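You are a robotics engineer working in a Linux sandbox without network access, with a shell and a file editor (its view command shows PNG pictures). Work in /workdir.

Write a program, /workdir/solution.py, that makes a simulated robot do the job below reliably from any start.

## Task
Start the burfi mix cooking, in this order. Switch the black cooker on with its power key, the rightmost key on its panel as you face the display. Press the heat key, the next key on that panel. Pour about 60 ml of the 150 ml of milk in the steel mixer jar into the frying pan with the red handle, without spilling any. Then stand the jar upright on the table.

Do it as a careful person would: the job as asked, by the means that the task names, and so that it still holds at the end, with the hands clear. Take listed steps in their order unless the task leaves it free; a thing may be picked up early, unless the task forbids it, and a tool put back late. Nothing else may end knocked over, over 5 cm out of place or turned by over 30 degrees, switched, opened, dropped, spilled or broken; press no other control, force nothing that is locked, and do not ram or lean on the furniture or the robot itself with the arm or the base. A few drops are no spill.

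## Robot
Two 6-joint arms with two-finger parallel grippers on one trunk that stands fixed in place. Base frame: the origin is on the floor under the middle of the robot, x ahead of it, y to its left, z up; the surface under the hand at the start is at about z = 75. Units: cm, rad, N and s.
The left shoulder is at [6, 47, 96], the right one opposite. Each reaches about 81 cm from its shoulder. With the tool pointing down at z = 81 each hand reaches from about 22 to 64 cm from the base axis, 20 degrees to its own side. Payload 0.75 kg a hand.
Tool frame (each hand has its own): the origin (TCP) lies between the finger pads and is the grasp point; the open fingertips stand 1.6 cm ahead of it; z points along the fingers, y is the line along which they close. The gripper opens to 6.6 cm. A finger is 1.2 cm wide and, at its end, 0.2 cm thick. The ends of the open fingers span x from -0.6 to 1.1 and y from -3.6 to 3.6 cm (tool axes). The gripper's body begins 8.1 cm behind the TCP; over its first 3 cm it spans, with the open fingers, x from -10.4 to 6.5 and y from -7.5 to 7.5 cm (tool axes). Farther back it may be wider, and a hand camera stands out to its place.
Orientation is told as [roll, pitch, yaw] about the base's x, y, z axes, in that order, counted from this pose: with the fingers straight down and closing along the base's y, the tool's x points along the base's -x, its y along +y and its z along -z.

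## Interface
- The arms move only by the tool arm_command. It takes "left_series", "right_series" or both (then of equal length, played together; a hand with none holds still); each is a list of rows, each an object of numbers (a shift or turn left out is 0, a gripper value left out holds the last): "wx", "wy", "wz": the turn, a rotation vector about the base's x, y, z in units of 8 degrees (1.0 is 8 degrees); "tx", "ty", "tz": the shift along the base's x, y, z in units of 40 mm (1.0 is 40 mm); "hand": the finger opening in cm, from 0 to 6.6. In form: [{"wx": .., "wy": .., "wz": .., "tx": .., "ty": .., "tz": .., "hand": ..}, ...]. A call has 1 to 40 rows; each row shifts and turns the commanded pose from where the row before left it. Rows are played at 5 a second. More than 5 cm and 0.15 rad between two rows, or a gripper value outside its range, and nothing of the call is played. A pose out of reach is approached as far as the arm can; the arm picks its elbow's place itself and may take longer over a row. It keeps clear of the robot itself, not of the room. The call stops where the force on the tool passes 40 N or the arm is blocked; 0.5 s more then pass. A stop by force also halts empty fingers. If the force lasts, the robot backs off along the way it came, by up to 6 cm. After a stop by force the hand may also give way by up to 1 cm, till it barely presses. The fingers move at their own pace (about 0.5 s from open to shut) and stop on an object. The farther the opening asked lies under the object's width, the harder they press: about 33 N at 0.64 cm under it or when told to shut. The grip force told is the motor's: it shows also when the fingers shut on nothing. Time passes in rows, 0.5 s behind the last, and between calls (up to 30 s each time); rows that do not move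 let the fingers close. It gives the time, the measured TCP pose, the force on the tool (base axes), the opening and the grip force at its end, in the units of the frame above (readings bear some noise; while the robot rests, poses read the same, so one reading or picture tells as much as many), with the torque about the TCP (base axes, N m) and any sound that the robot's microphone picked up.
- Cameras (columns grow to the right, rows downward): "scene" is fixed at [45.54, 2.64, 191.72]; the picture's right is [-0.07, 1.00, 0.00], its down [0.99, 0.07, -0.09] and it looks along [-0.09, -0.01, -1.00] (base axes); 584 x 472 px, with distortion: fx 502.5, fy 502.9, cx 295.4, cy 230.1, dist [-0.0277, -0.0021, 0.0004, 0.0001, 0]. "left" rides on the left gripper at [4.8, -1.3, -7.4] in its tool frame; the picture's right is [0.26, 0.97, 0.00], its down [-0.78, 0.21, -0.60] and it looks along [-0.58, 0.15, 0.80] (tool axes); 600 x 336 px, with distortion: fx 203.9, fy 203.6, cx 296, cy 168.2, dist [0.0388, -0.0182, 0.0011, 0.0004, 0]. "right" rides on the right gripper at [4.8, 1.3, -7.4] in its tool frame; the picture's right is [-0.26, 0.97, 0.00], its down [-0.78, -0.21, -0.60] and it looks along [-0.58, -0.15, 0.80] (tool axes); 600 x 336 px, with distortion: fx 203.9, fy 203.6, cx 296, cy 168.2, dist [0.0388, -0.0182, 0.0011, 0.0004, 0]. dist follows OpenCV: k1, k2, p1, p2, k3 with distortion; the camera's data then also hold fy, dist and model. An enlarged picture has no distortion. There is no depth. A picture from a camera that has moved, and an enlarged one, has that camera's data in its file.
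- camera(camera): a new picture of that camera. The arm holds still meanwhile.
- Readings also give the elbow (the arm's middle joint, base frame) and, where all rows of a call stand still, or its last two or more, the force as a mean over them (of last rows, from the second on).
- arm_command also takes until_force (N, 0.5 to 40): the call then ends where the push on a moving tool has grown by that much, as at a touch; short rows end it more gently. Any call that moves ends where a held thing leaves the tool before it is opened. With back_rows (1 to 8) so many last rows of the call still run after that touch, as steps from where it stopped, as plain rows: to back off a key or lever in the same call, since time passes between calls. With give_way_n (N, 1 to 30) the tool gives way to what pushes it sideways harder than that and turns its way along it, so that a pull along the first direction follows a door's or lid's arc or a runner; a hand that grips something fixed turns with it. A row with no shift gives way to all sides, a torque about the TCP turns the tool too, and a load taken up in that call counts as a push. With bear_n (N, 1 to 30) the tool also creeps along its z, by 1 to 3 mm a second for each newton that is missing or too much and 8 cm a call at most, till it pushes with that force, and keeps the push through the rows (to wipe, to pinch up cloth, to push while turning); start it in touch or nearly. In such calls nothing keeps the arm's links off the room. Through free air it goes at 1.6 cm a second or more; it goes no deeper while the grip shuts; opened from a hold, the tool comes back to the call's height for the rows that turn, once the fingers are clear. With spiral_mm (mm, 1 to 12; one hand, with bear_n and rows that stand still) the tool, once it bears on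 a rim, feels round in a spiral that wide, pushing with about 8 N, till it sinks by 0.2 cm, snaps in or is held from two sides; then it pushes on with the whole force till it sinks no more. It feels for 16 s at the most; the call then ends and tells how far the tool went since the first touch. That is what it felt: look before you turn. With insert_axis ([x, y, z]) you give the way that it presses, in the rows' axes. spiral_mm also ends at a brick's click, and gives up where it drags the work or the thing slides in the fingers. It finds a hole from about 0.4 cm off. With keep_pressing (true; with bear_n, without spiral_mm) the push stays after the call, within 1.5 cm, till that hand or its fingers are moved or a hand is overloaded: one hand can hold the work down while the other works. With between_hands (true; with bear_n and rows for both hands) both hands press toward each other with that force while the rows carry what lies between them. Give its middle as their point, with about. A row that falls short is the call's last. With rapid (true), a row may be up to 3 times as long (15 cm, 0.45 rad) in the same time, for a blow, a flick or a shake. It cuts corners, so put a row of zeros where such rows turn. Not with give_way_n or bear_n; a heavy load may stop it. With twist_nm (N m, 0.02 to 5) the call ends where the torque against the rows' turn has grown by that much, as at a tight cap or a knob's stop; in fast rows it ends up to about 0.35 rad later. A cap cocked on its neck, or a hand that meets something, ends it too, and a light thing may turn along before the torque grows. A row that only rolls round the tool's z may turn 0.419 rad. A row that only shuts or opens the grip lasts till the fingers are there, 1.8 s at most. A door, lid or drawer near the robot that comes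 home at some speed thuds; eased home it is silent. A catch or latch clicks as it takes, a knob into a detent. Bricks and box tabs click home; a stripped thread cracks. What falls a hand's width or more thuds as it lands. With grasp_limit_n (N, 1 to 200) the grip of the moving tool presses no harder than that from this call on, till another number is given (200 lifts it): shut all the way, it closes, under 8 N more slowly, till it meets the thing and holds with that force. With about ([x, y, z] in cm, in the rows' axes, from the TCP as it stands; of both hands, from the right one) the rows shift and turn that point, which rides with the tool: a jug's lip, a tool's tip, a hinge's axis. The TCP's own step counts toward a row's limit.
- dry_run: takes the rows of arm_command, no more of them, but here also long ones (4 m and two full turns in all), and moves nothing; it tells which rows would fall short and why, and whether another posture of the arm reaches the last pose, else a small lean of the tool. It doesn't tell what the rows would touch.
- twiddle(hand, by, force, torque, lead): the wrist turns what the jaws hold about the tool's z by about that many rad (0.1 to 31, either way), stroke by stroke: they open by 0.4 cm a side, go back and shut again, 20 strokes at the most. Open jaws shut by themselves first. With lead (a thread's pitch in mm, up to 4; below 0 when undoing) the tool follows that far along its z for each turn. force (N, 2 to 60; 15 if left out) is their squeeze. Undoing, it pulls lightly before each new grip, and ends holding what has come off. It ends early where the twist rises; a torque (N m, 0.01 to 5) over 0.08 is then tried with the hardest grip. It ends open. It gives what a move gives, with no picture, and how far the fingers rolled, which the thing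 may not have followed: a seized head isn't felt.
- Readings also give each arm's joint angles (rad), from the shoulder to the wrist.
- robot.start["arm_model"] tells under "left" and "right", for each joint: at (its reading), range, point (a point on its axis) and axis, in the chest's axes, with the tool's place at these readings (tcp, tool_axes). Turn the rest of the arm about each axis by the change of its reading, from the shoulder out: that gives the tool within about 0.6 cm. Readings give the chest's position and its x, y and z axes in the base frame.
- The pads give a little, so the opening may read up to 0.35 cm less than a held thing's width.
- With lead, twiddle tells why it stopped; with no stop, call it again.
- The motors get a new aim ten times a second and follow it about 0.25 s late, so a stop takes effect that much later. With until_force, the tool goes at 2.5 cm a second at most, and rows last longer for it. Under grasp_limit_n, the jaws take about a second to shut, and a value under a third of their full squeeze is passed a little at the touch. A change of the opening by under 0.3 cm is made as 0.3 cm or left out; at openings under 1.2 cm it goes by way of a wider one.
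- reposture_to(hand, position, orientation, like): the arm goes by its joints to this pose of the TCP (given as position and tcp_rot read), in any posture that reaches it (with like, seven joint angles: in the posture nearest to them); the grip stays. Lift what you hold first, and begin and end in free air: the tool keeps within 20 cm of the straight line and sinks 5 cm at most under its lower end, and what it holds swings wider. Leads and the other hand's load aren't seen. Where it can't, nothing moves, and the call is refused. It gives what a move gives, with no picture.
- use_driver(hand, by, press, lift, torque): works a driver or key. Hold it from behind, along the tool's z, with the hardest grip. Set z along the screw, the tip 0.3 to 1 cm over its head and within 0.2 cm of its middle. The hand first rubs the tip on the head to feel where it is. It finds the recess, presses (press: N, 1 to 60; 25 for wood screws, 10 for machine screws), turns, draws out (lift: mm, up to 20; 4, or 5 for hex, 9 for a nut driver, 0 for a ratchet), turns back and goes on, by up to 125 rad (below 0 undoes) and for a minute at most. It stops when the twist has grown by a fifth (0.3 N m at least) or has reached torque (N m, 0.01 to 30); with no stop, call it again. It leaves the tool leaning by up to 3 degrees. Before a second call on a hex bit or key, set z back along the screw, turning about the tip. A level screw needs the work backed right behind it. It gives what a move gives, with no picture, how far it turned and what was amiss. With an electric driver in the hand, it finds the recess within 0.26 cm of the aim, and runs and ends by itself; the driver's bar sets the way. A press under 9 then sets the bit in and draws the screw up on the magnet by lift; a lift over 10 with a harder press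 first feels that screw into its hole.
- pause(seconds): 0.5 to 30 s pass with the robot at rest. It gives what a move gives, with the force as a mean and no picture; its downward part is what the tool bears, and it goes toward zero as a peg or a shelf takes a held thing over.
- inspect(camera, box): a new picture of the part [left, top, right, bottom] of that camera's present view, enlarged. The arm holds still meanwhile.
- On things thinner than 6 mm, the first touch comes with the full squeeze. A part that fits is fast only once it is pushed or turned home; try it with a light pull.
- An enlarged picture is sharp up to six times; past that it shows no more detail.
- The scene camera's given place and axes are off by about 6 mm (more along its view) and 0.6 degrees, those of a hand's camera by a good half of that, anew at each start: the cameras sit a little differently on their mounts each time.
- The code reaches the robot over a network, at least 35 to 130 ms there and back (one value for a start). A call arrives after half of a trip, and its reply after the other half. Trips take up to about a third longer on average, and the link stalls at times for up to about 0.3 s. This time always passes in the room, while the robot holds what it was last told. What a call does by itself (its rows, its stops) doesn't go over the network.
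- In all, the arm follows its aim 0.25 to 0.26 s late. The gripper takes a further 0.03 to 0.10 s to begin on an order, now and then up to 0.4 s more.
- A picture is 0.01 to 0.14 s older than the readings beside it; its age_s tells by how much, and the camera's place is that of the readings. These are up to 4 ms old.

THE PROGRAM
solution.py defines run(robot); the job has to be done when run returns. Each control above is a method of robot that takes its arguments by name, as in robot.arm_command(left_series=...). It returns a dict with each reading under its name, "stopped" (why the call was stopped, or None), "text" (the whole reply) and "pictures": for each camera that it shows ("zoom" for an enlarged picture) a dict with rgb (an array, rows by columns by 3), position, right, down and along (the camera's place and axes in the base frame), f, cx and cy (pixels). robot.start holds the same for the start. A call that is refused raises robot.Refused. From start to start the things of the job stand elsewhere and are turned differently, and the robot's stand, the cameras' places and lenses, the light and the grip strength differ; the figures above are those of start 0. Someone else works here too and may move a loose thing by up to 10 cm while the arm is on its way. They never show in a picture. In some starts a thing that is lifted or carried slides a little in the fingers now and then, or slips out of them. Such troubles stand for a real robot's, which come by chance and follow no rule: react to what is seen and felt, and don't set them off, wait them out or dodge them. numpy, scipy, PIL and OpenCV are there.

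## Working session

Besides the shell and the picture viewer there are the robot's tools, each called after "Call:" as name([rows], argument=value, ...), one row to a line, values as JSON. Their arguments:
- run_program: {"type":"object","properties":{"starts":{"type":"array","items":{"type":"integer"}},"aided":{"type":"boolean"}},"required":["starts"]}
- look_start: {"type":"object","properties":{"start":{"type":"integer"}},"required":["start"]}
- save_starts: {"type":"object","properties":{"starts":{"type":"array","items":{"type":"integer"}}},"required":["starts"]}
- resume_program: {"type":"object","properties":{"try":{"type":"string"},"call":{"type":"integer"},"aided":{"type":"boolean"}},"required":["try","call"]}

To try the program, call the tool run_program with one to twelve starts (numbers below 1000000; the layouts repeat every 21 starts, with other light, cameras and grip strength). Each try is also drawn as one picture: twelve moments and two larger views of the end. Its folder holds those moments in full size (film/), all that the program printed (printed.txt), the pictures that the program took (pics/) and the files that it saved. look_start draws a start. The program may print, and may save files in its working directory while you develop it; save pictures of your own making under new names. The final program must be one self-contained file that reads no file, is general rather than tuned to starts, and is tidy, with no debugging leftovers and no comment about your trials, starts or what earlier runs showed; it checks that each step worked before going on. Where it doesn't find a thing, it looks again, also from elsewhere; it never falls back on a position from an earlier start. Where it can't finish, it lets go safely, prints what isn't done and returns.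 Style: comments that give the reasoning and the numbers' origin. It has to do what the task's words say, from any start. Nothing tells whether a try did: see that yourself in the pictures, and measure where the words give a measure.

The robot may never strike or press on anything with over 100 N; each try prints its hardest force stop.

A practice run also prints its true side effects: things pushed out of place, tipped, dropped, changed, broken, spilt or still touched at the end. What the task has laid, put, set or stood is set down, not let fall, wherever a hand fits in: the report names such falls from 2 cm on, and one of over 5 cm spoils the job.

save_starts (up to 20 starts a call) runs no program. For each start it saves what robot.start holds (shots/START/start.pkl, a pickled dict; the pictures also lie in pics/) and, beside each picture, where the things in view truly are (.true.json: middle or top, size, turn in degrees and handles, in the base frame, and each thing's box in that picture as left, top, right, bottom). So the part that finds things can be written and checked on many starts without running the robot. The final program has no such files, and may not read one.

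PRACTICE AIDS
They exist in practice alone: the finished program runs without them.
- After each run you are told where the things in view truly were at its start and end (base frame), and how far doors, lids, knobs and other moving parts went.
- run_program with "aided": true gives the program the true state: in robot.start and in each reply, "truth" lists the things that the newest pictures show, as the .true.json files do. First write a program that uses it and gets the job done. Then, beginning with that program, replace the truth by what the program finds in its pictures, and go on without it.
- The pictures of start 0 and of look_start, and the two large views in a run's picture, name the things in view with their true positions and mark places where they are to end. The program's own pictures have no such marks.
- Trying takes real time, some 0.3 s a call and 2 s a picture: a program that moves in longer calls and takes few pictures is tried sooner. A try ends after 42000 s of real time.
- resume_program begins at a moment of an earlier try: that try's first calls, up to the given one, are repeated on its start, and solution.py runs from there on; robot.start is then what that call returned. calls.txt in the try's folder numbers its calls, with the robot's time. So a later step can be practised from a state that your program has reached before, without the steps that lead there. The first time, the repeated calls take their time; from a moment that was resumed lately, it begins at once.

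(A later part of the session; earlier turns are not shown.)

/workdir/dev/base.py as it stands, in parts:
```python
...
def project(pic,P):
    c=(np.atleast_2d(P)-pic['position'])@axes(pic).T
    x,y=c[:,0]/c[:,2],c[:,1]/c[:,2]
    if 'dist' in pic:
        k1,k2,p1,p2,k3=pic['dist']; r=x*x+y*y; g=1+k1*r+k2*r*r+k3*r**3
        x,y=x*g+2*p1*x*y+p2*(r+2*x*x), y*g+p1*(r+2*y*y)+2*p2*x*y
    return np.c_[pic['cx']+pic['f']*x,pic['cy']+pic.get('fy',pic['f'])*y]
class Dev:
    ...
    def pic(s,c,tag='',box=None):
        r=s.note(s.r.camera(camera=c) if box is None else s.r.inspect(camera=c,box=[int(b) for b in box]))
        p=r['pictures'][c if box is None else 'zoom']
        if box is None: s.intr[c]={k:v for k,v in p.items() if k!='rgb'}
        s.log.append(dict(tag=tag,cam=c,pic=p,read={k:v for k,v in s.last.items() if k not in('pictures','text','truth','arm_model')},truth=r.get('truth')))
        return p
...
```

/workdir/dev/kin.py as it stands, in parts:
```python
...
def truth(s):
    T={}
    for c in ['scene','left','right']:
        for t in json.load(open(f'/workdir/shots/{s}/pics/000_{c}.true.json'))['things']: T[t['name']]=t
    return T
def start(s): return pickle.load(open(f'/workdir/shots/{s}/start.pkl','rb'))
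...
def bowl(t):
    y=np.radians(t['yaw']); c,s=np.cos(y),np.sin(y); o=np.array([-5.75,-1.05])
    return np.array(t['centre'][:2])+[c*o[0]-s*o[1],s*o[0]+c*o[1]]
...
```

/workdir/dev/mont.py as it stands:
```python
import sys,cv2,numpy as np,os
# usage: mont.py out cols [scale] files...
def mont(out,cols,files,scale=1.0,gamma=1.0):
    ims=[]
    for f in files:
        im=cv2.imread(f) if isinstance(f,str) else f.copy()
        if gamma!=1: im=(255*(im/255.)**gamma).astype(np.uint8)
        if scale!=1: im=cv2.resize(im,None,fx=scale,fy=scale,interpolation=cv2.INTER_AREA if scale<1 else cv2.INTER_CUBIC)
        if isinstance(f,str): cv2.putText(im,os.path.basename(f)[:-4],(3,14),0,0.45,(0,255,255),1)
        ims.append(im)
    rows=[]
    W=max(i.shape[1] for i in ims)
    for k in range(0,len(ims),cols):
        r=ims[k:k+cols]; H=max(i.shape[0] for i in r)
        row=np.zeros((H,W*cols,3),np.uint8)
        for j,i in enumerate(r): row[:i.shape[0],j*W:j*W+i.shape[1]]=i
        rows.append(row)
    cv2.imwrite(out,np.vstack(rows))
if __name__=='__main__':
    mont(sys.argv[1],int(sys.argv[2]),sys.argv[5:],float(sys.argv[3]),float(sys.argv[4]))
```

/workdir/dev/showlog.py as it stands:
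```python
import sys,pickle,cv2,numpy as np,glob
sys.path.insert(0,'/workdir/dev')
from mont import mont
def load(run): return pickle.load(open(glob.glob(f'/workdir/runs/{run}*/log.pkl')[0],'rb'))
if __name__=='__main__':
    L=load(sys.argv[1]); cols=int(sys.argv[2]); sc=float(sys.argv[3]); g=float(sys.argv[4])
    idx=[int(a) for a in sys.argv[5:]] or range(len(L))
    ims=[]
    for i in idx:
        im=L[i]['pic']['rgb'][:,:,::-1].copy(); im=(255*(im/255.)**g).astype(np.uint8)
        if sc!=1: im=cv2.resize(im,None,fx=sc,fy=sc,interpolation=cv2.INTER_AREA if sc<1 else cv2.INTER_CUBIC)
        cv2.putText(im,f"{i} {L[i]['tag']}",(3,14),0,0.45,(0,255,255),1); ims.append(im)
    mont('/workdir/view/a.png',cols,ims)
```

View /workdir/view/a.png

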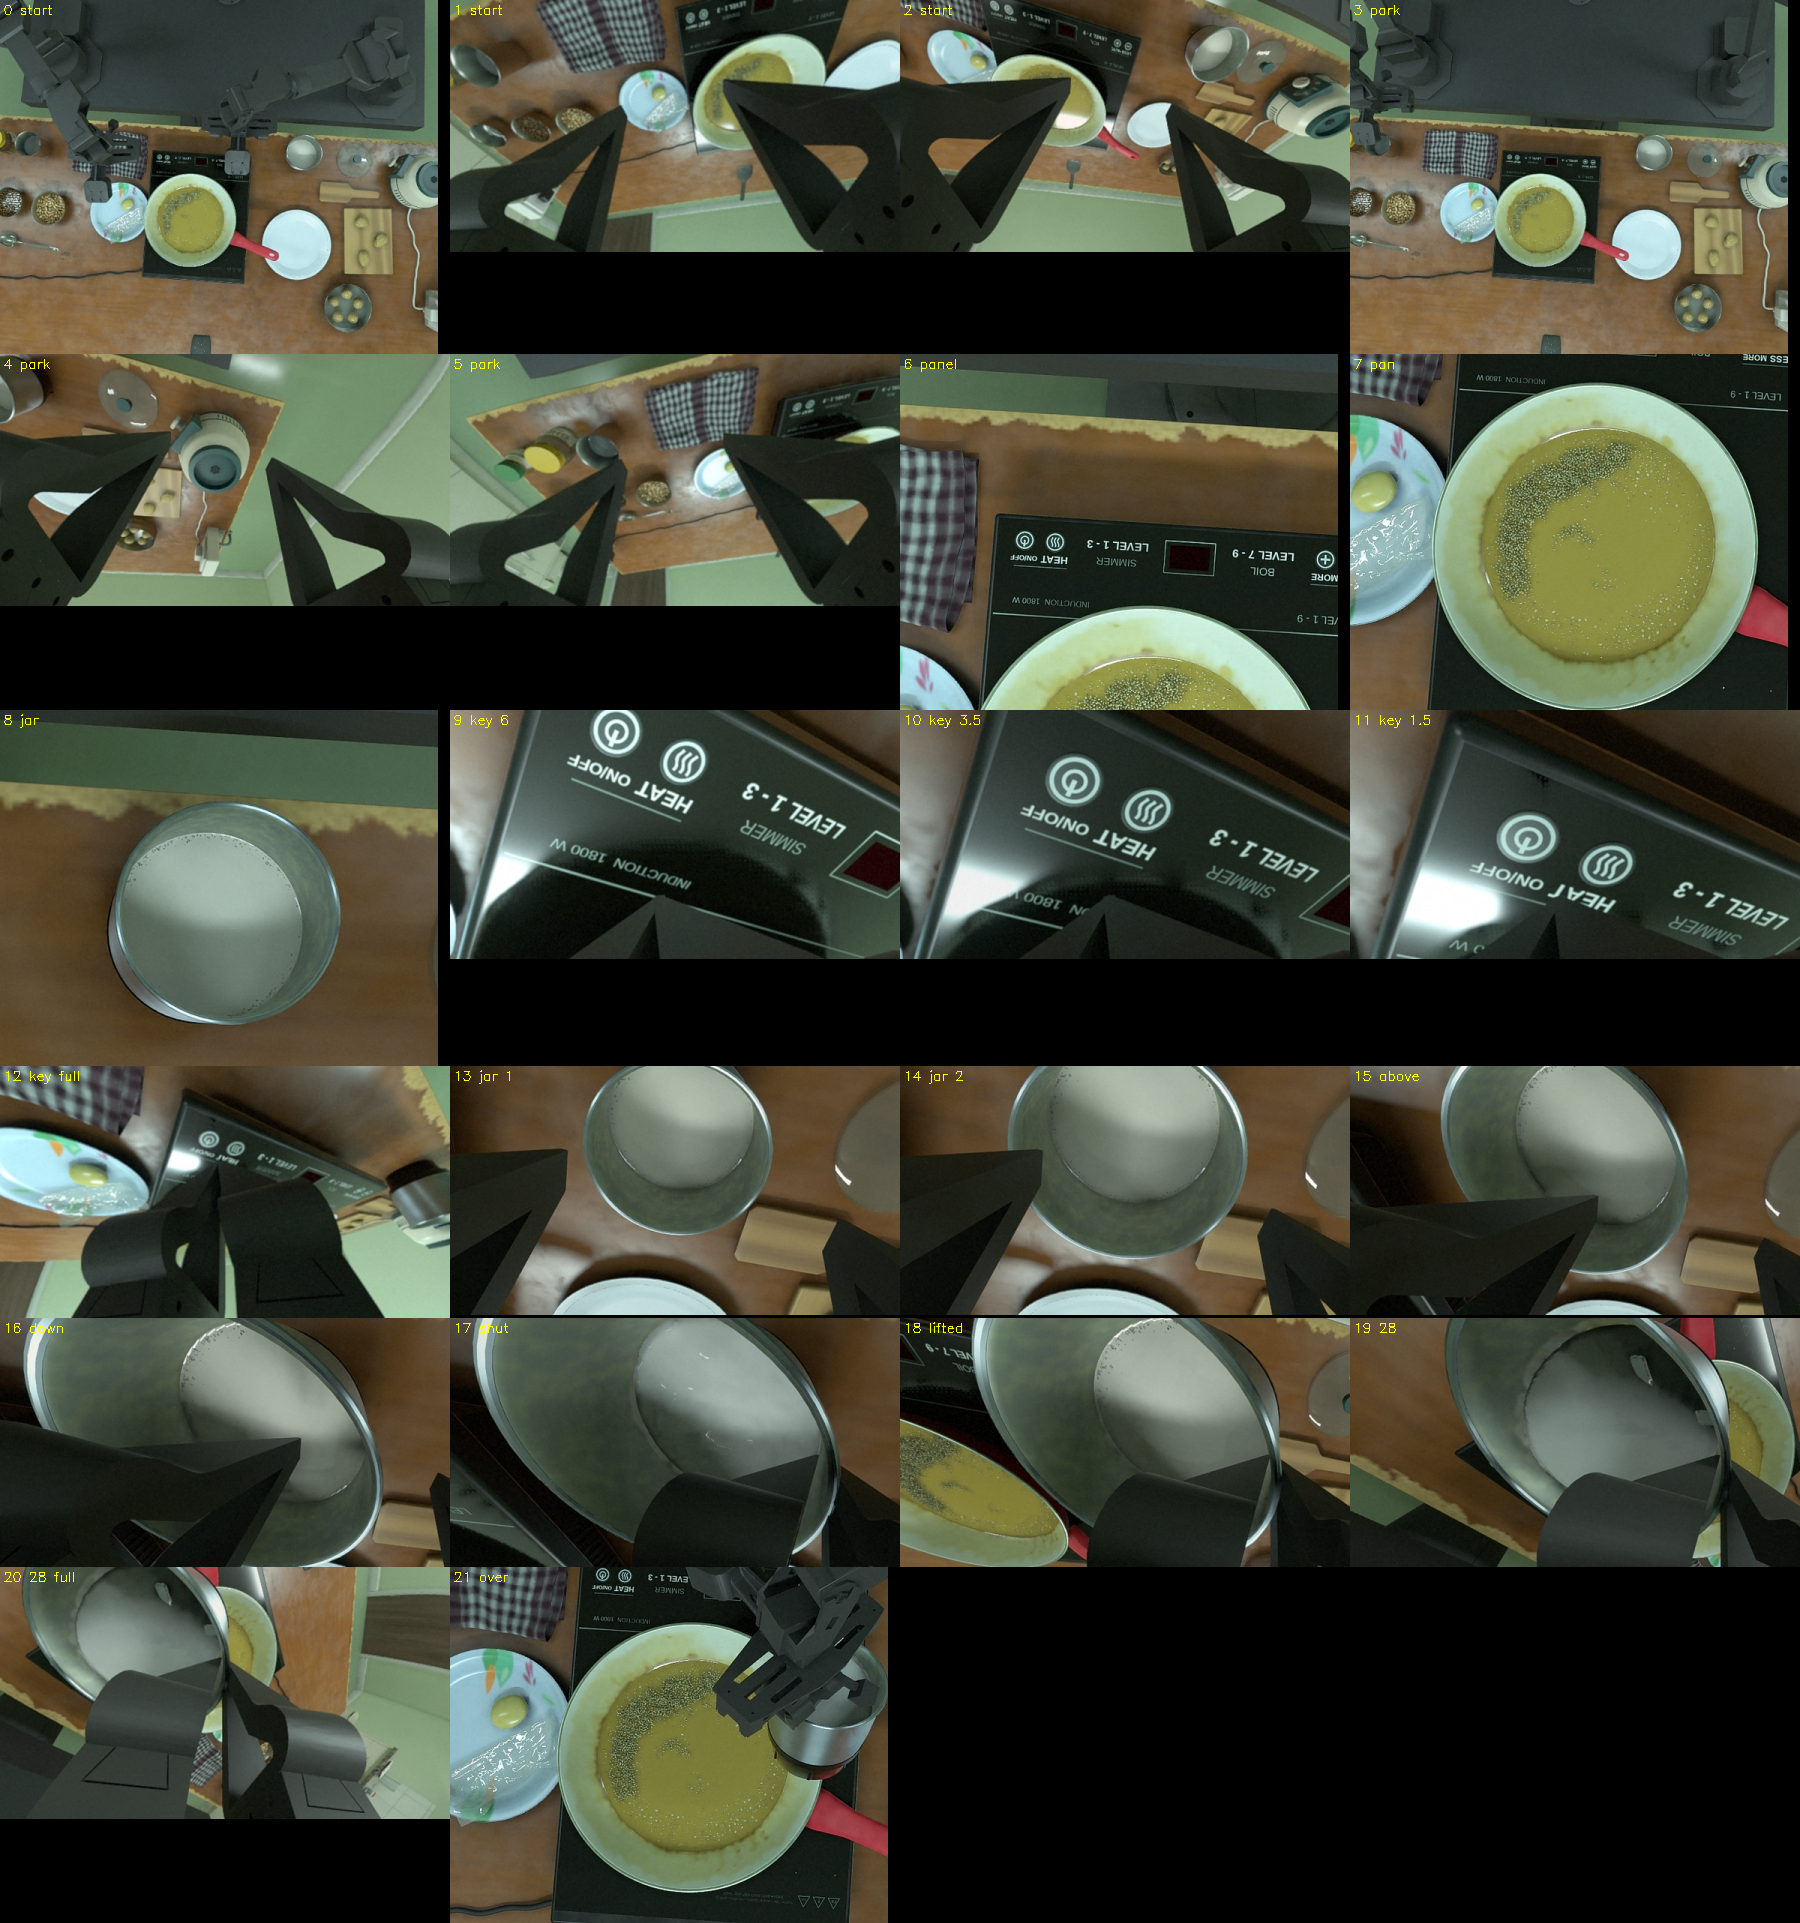

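```bash
cd /workdir; cat dev/e3.py; python3 -c "
import sys; sys.path.insert(0,'dev')
from showlog import load
L=load('008_start1')
for i,l in enumerate(L): print(i,l['tag'],l['cam'],l['read']['time'],[t['tilt'] for t in l['truth'] if t['name']=='mixer jar'],end=' | ')
"; cat runs/008_start1/printed.txt | cut -c1-220 | head -60
```

```text
def run(robot):
    d=Dev(robot)
    try: go(d)
    except SystemExit: pass
    d.save()
BOX=[0,0,330,230]
def go(d):
    jar=np.array(d.truth['mixer jar']['centre'])
    t=d.truth['frying pan']; y=np.radians(t['yaw'])
    pan=np.r_[t['centre'][:2],0]+rv([0,0,y])@[-5.75,-1.05,0]
    d.move('right',[pan[0]-9,pan[1]-22,98],rv([0.6,0,0])@rpy(0,0,1.3))
    top=jar+[0,0,5.1]
    d.move('left',top+[-6,0,13],rpy(0,0,0),rest=2); d.zoom('left',top,90,'jar 1')
    d.move('left',top+[-3.5,0,6],rpy(0,0,0),rest=2); d.zoom('left',top,150,'jar 2')
    d.move('left',top+[0,4.9,4],rpy(0,0,0),rest=2)
    d.move('left',top+[0,4.9,-2.3],rpy(0,0,0),hand=5,step=1,rest=2); d.show('left'); d.pic('left','down',BOX)
    d.note(d.r.arm_command(left_series=[{'hand':float(w)} for w in np.arange(4.6,1.1,-.35)]+[{'hand':0.}]+[{'tx':0.}]*10))
    d.show('left','shut'); d.pic('left','shut',BOX)
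    d.glide('left',d.cmd['left'][0]+[0,0,18],rest=10); d.show('left','lifted'); d.pic('left','lifted',BOX); print(d.truth['mixer jar'])
    b=np.radians(25); u=np.array([-np.sin(b),-np.cos(b),0]); LIP=np.array([0,-4.9,-1.5])+4.9*u
    m=np.radians(170); ax=np.array([-np.sin(m),np.cos(m),0])
    def pose(th,lip):
        Ru=rpy(0,0,0); w=Ru@u; Ru=rv([0,0,m-np.arctan2(w[1],w[0])])@Ru
        R=rv(np.radians(th)*ax)@Ru
        return lip-R@LIP,R
    L=lambda z,back=2: np.r_[pan[:2]+back*np.array([-.7,.7]),z]
    p,R=pose(20,L(100,12)); d.glide('left',p,R); d.show('left','over')
    p,R=pose(30,L(98,6)); d.to('left',p,R,speed=5,turn=.15); d.show('left','30')
    p,R=pose(38,L(93.5,4)); d.to('left',p,R,n=3,speed=4,turn=.1,rest=10); d.show('left','38'); d.pic('left','38',BOX)
    W=np.array([0,0,-20.])
    for th in range(41,70,3):
        p,R=d.cmd['left']; R2=rv(np.radians(3)*ax)@R
        r=d.glide('left',p+R@W-R2@W,R2,pivot=W,nmin=8,rest=0)
        if th in(53,59,62): d.zoom('right',d.pose('left')[0]+d.pose('left')[1]@LIP-[0,0,3],70,f'side {th}')
        r=d.move('left',rest=15); d.show('left',str(th))
        d.pic('left',f'{th}',BOX); j=d.truth['mixer jar'];print('   ',j['centre'],j.get('tilt'),'read tilt',np.degrees(np.arccos(-d.pose('left')[1][2,2])).round(1),d.extra(r))
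    d.zoom('scene',np.r_[pan[:2],88],90,f'scene {th}')
    for th,z,back in ((45,96,2),(25,99,8),(0,102,18)):
        p,R=pose(th,L(z,back)); d.to('left',p,R,speed=5,turn=.15,rest=10,n=1); d.pic('left',f'back {th}',BOX)
    d.glide('left',top+[0,4.9,16],rpy(0,0,0))
    d.glide('left',top+[0,4.9,0.5],rest=2); d.show('left')
    for k in range(10):
        r=d.move('left',d.cmd['left'][0]-[0,0,0.4],rest=2); d.show('left','lower')
        if r['left_force'][2]>14: break
    d.note(d.r.arm_command(left_series=[{'hand':float(w)} for w in np.arange(1.2,4,.4)]))
    d.move('left',top+[0,4.9,6],step=1.5)
    d.move('left',top+[-6,0,13],rpy(0,0,0),hand=6.6,rest=2); d.zoom('left',top,90,'jar after 1')
    d.move('left',top+[-3.5,0,6],rpy(0,0,0),rest=2); d.zoom('left',top,150,'jar after 2')
    d.zoom('scene',np.r_[pan[:2],88],90,'scene end')
0 jar 1 left 5.6 [0] | 1 jar 2 left 7.6 [0] | 2 down left 12.0 [0] | 3 shut left 17.4 [0] | 4 lifted left 23.3 [3] | 5 38 left 40.3 [41] | 6 41 left 46.6 [43] | 7 44 left 52.9 [46] | 8 47 left 59.2 [49] | 9 50 left 65.5 [52] | 10 side 53 right 67.9 [55] | 11 53 left 72.1 [55] | 12 56 left 78.4 [58] | 13 side 59 right 80.8 [60] | 14 59 left 85.0 [60] | 15 side 62 right 87.4 [63] | 16 62 left 91.5 [63] | 17 65 left 97.8 [66] | 18 68 left 104.1 [69] | 19 scene 68 scene 104.1 [69] | 20 back 45 left 111.5 [46] | 21 back 25 left 118.1 [26] | 22 back 0 left 125.3 [10] | 23 jar after 1 left 154.1 [0] | 24 jar after 2 left 156.1 [0] | 25 scene end scene 156.1 [0] |  left t 12.0 p [24.77 31.68 83.65] err [-0.03  0.08  0.75] [-0.8 -0.4 -0. ] F [0.8, -2.1, 8.0] w 4.99 0.2 q [0.679, -0.054, 0.0, 2.482, 0.012, 0.702, 0.668]
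shut left t 17.4 p [24.76 31.65 83.56] err [-0.04  0.05  0.66] [-1.  -0.5  0.1] F [-0.5, 2.4, 6.5] w 0.39 33.0 q [0.679, -0.054, 0.0, 2.485, 0.014, 0.693, 0.668]
lifted left t 23.3 p [ 24.64  31.76 100.39] err [-0.16  0.16 -0.51] [ 0.8  1.4 -0.2] F [1.5, -2.7, -13.4] w 0.36 32.9 q [0.681, -0.354, 0.0, 2.121, 0.005, 1.403, 0.675]
{'name': 'mixer jar', 'centre': [23.5, 26.8, 96.9], 'size': [10.1, 10.1, 10.2], 'yaw': 64.0, 'tilt': 3, 'foot_top_z': [91.4, 102.4]}
over left t 32.2 p [ 41.9    8.74 101.17] err [-0.214  0.149 -0.615] [1.2 2.4 0.2] F [-12.7, 15.9, -10.2] w 0.36 32.7 q [0.897, 0.433, 0.0, 1.155, -0.218, 1.337, -1.257]
30 left t 35.3 p [ 45.84   4.65 101.15] err [-0.245  0.329 -0.837] [1.6 2.8 0.1] F [-13.7, 17.9, -8.5] w 0.36 32.6 q [0.934, 0.545, 0.0, 1.028, -0.374, 1.206, -1.185]
38 left t 40.3 p [46.91  3.08 98.4 ] err [-0.058  0.243 -0.505] [0.9 2.5 0.3] F [2.0, -1.8, 2.8] w 0.36 33.5 q [0.967, 0.553, 0.0, 1.162, -0.553, 0.986, -1.002]
41 left t 46.6 p [47.54  2.89 98.67] err [-0.187  0.186 -0.944] [1.1 2.7 0.1] F [-7.0, 11.4, -3.8] w 0.36 32.9 q [0.969, 0.557, 0.0, 1.168, -0.606, 0.956, -0.972]
    [47.5, 5.6, 92.7] 43 read tilt 41.2 []
44 left t 52.9 p [48.31  2.82 99.38] err [-0.139  0.244 -0.981] [1.1 2.8 0.4] F [-1.7, 2.2, -2.1] w 0.36 33.9 q [0.969, 0.557, 0.0, 1.168, -0.663, 0.934, -0.937]
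    [48.6, 5.5, 93.3] 46 read tilt 44.1 []
47 left t 59.2 p [ 48.97   2.73 100.08] err [-0.161  0.274 -1.066] [1.5 2.9 0.3] F [-0.5, 0.1, -0.9] w 0.36 33.0 q [0.969, 0.557, 0.0, 1.169, -0.719, 0.911, -0.908]
    [49.6, 5.5, 94.0] 49 read tilt 47.0 []
50 left t 65.5 p [ 49.67   2.56 100.79] err [-0.102  0.217 -1.177] [1.4 2.8 0.1] F [-0.2, -0.5, -0.7] w 0.36 33.1 q [0.969, 0.557, 0.0, 1.173, -0.782, 0.881, -0.869]
    [50.6, 5.4, 94.7] 52 read tilt 50.1 []
53 left t 72.1 p [ 50.23   2.43 101.49] err [-0.139  0.192 -1.33 ] [1.3 3.  0. ] F [-6.3, 9.5, -4.9] w 0.36 33.2 q [0.969, 0.557, 0.0, 1.175, -0.84, 0.86, -0.831]
    [51.5, 5.3, 95.4] 55 read tilt 52.9 []
56 left t 78.4 p [ 50.89   2.43 102.4 ] err [-0.032  0.29  -1.303] [1.5 2.8 0.3] F [-5.7, 7.3, -3.0] w 0.36 32.9 q [0.97, 0.557, 0.0, 1.175, -0.913, 0.846, -0.785]
    [52.5, 5.4, 96.3] 58 read tilt 56.1 []
59 left t 85.0 p [ 51.37   2.32 103.19] err [-0.059  0.269 -1.425] [1.4 3.1 0.5] F [-5.6, 6.5, -3.4] w 0.36 33.0 q [0.97, 0.557, 0.0, 1.175, -0.972, 0.829, -0.744]
    [53.3, 5.3, 97.1] 60 read tilt 58.7 []
62 left t 91.5 p [ 51.92   2.17 104.16] err [ 0.032  0.2   -1.393] [1.1 2.9 0.4] F [-0.6, 0.8, -1.9] w 0.36 33.2 q [0.97, 0.557, 0.0, 1.175, -1.045, 0.812, -0.689]
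    [54.2, 5.2, 98.1] 63 read tilt 62.0 []
65 left t 97.8 p [ 52.32   2.14 104.97] err [ 0.022  0.242 -1.543] [1.5 3.2 0.5] F [-10.1, 14.2, -5.4] w 0.34 33.0 q [0.97, 0.557, 0.0, 1.175, -1.107, 0.803, -0.653]
    [54.9, 5.2, 99.0] 66 read tilt 64.7 []
68 left t 104.1 p [ 52.76   1.95 106.02] err [ 0.103  0.116 -1.475] [1.5 2.9 0.2] F [-1.5, 0.0, -1.6] w 0.34 32.3 q [0.97, 0.557, 0.0, 1.175, -1.187, 0.789, -0.6]
    [55.7, 5.1, 100.1] 69 read tilt 67.9 []
 left t 137.8 p [24.79 31.93 86.3 ] err [-0.01  0.33  0.6 ] [-0.4 -0.5 -0.1] F [1.2, -1.0, 2.8] w 0.34 33.3 q [0.675, -0.14, 0.0, 2.45, 0.002, 0.819, 0.672]
lower left t 139.0 p [24.79 31.94 85.96] err [-0.01  0.34  0.66] [-0.4 -0.5 -0.1] F [0.5, -0.2, 5.6] w 0.34 33.0 q [0.675, -0.129, 0.0, 2.456, 0.002, 0.805, 0.672]
lower left t 140.2 p [24.76 31.96 85.49] err [-0.04  0.36  0.59] [-0.4 -0.5 -0.1] F [1.9, -0.3, 5.1] w 0.34 33.3 q [0.675, -0.117, 0.0, 2.464, 0.002, 0.784, 0.672]
lower left t 141.5 p [24.71 31.97 85.07] err [-0.09  0.37  0.57] [-0.4 -0.4 -0.1] F [0.7, 0.8, 3.8] w 0.34 32.9 q [0.675, -0.103, 0.0, 2.47, 0.002, 0.768, 0.672]
lower left t 142.8 p [24.73 31.97 84.71] err [-0.07  0.37  0.61] [-0.5 -0.5 -0. ] F [1.4, -0.7, 5.4] w 0.34 32.4 q [0.675, -0.093, 0.0, 2.475, 0.002, 0.749, 0.672]
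lower left t 144.1 p [24.78 31.95 84.29] err [-0.02  0.35  0.59] [-0.4 -0.4 -0. ] F [2.7, 0.2, 4.6] w 0.34 33.0 q [0.675, -0.079, 0.0, 2.477, 0.003, 0.735, 0.672]
lower left t 145.4 p [24.79 31.93 83.94] err [-0.01  0.33  0.64] [-0.5 -0.5 -0. ] F [2.1, -0.6, 3.8] w 0.34 33.1 q [0.674, -0.068, 0.0, 2.482, 0.003, 0.716, 0.67]
lower left t 146.7 p [24.87 31.86 83.69] err [0.07 0.26 0.79] [-0.7 -0.7 -0.1] F [1.5, 0.4, 9.1] w 0.34 33.1 q [0.674, -0.059, 0.0, 2.485, 0.003, 0.7, 0.67]
lower left t 147.9 p [24.97 31.79 83.51] err [0.17 0.19 1.01] [-0.9 -0.9 -0. ] F [0.4, 3.2, 19.8] w 0.34 32.9 q [0.674, -0.052, 0.0, 2.485, 0.005, 0.688, 0.668]
```

```bash
cd /workdir; python3 dev/showlog.py 008_start1 4 0.8 0.7 5 6 7 8 9 11 12 14 16 17 18 20 21 22 10 13 15 23 24 25
```

```text
(no output)
```

View /workdir/view/a.png

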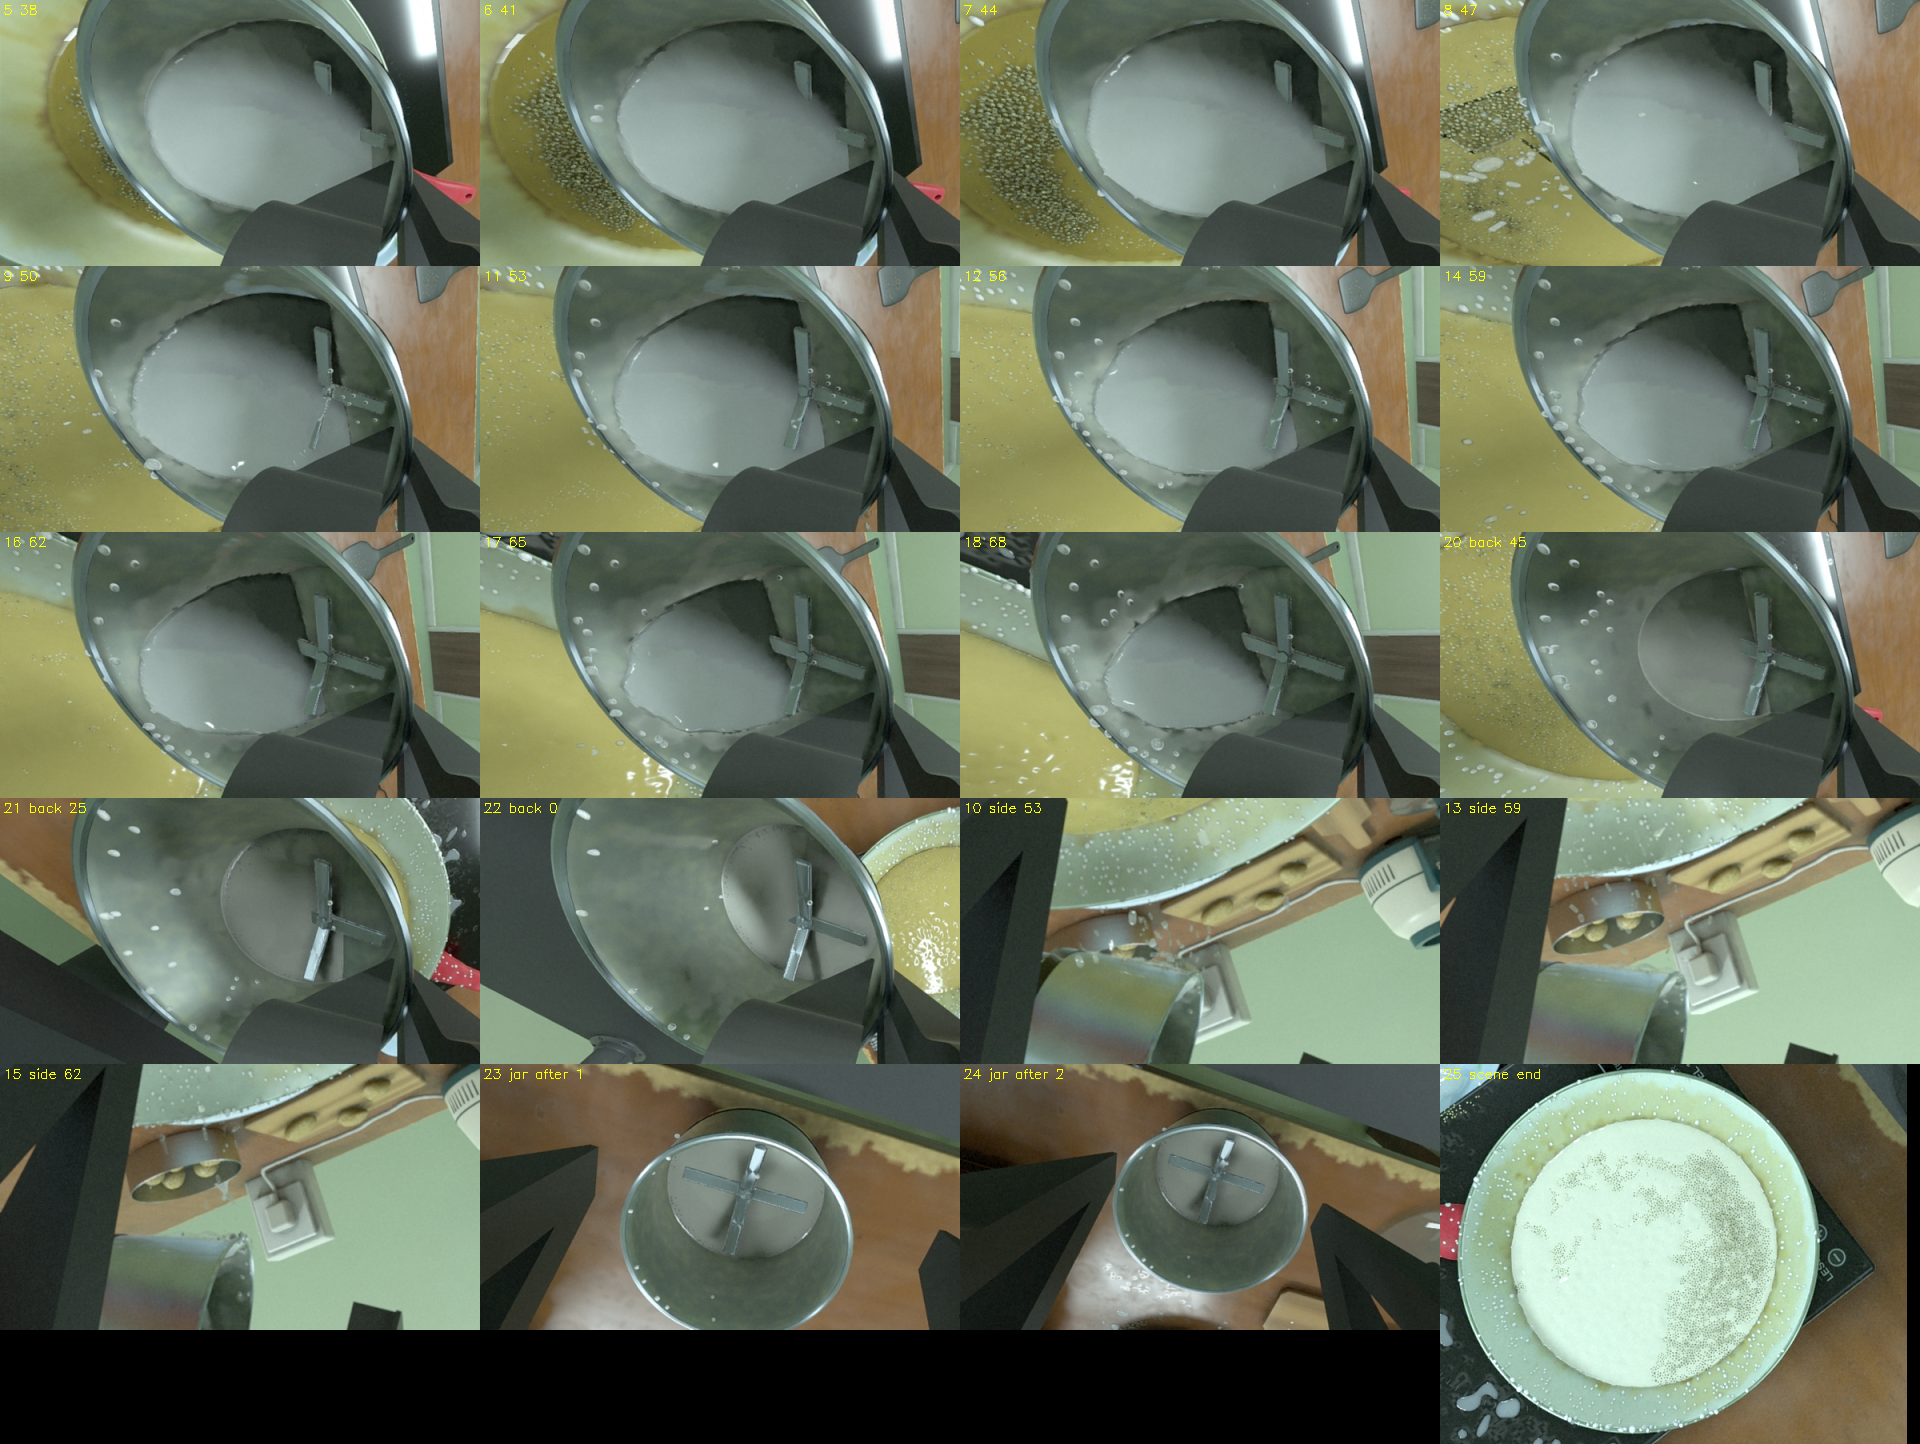

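```bash
cd /workdir; cat > dev/pangeo.py <<'EOF'
import sys; sys.path.insert(0,'/workdir/dev')
from kin import *
from mont import mont
def load(s): return pickle.load(open(f'/workdir/runs/009_start{s}/log.pkl','rb'))
def samp(pic,P):
    sh=P.shape[:-1]; u=project(pic,P.reshape(-1,3)).astype(np.float32).reshape(sh+(2,))
    return cv2.remap(pic['rgb'].astype(np.float32),u[...,0],u[...,1],cv2.INTER_LINEAR)
a=np.linspace(0,2*np.pi,180,endpoint=False)
def ring(c,r,z): 
    r=np.atleast_1d(r)[None]; return np.stack([c[0]+np.cos(a)[:,None]*r,c[1]+np.sin(a)[:,None]*r,z+0*a[:,None]*r],-1)
def circ(pts):
    f=lambda x:np.hypot(*(pts-x[:2]).T)-x[2]
    return least_squares(f,np.r_[pts.mean(0),10],loss='cauchy',f_scale=.05).x
if __name__=='__main__':
  rows=[]
  for s in (0,2,9,10,13,14,17,19):
    L=load(s); pic=L[7]['pic']; T={t['name']:t for t in L[3]['truth']}; c=bowl(T['frying pan'])
    out=[]
    for r0,sg,z in((12.3,-1,87.3),(8.6,1,87.3)):
        cc=c
        for it in range(2):
            rr=np.arange(r0-1.5,r0+1.5,.03); im=samp(pic,ring(cc,rr,z))
            g=im[...,2] if sg>0 else im.mean(-1)
            d=sg*np.gradient(cv2.GaussianBlur(g,(0,0),1.5),axis=1); k=d.argmax(1)
            x=circ(cc+np.c_[np.cos(a),np.sin(a)]*rr[k][:,None]); cc=x[:2]
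        out.append(x)
    C=pic['position']; v=(out[0][:2]-C[:2])/(C[2]-87.3); o=out[1][:2]-out[0][:2]
    print(s,'rim',out[0][2].round(2),(out[0][:2]-c).round(2),'cont',out[1][2].round(2),'o',o.round(2),'v',v.round(3),'H',round(C[2]-87.3,1))
    rows.append((v,o))
  V=np.concatenate([r[0] for r in rows]); O=np.concatenate([r[1] for r in rows]); print('depth',-(V@O)/(V@V))
EOF
python3 dev/pangeo.py
```

```text
0 rim 12.72 [0.78 1.94] cont 8.78 o [-1.15 -2.84] v [ 0.042 -0.081] H 104.4
2 rim 12.7 [1.71 0.87] cont 7.77 o [-0.37 -0.57] v [-0.115 -0.229] H 99.0
9 rim 12.76 [-0.6   0.85] cont 9.19 o [-1.83 -0.04] v [0.464 0.034] H 93.1
10 rim 12.75 [ 0.24 -0.46] cont 9.24 o [0.18 1.18] v [-0.063 -0.305] H 91.5
13 rim 12.94 [ 0.67 -0.81] cont 9.41 o [-0.82  1.14] v [ 0.22  -0.278] H 132.1
14 rim 12.71 [0.16 0.89] cont 9.17 o [ 0.13 -0.4 ] v [-0.063  0.114] H 95.6
17 rim 12.72 [1.52 0.3 ] cont 7.88 o [-0.48 -0.6 ] v [-0.118 -0.189] H 93.3
19 rim 12.41 [0.89 1.59] cont 9.38 o [-1.05 -3.52] v [ 0.128 -0.145] H 139.9
depth 1.4194197961735662
```

```bash
cd /workdir; cat > dev/t1.py <<'EOF'
from pangeo import *
ims=[]
g=np.arange(-15,15,.065)
for s in (0,2,9,10,13,14,17,19):
    L=load(s); pic=L[7]['pic']; T={t['name']:t for t in L[3]['truth']}; c=bowl(T['frying pan'])
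    X,Y=np.meshgrid(g,g,indexing='ij')
    im=samp(pic,np.stack([X+c[0],Y+c[1],X*0+87.3],-1)).astype(np.uint8)[...,::-1].copy()
    for r in(8.5,12.7): cv2.circle(im,(len(g)//2,)*2,int(r/.065),(255,0,255),1)
    ims.append(im)
mont('/workdir/view/a.png',4,ims)
EOF
cd dev; python3 t1.py
```

```text
(no output)
```

View /workdir/view/a.png

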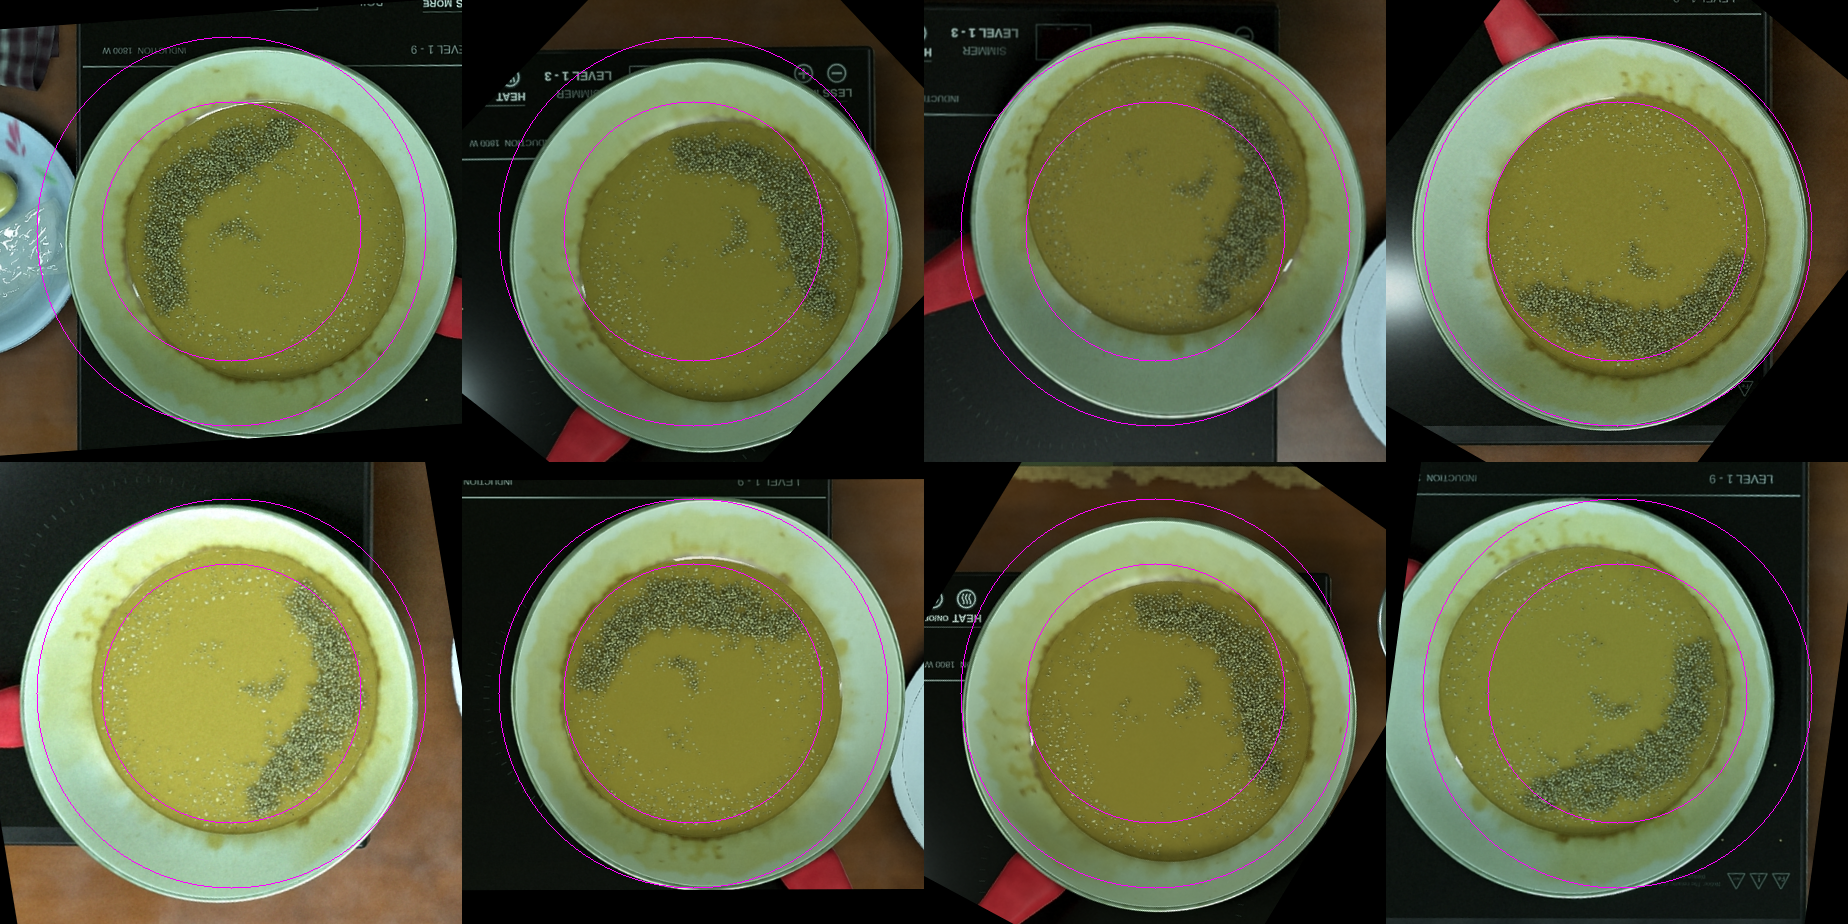

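```bash
cd /workdir/dev; cat > t2.py <<'EOF'
from pangeo import *
res=[]
for s in range(40):
    S=start(s); T=truth(s); c=bowl(T['frying pan'])
    for cam in('left','right'):
        pic=S['pictures'][cam]; best=[]
        G=cv2.GaussianBlur(pic['rgb'].astype(np.float32).mean(-1),(0,0),1)
        H,W=G.shape
        def sc(x):
            P=ring(x[:2],[12.45,12.95],x[2]); u=project(pic,P.reshape(-1,3)).astype(np.float32).reshape(-1,2,2)
            v=cv2.remap(G,u[...,0],u[...,1],cv2.INTER_LINEAR,borderMode=cv2.BORDER_REPLICATE)
            return np.clip(v[:,0]-v[:,1],0,50).mean()
        cand=[(sc([c[0]+dx,c[1]+dy,z]),c[0]+dx,c[1]+dy,z) for dx in np.arange(-3,3.1,.5) for dy in np.arange(-3,3.1,.5) for z in (85,86,87,88)]
        from scipy.optimize import minimize
        b=max(cand); r=minimize(lambda x:-sc(x),b[1:],method='Nelder-Mead',options=dict(initial_simplex=np.array(b[1:])+np.r_[np.zeros((1,3)),.3*np.eye(3)]))
        if -r.fun>20: res.append(np.r_[r.x-[*c,0],-r.fun])
res=np.array(res); print(len(res),np.median(res,0),res.std(0))
EOF
python3 t2.py
```

```text
67 [-0.037 -0.54  86.729 27.397] [1.246 1.378 0.818 3.871]
```

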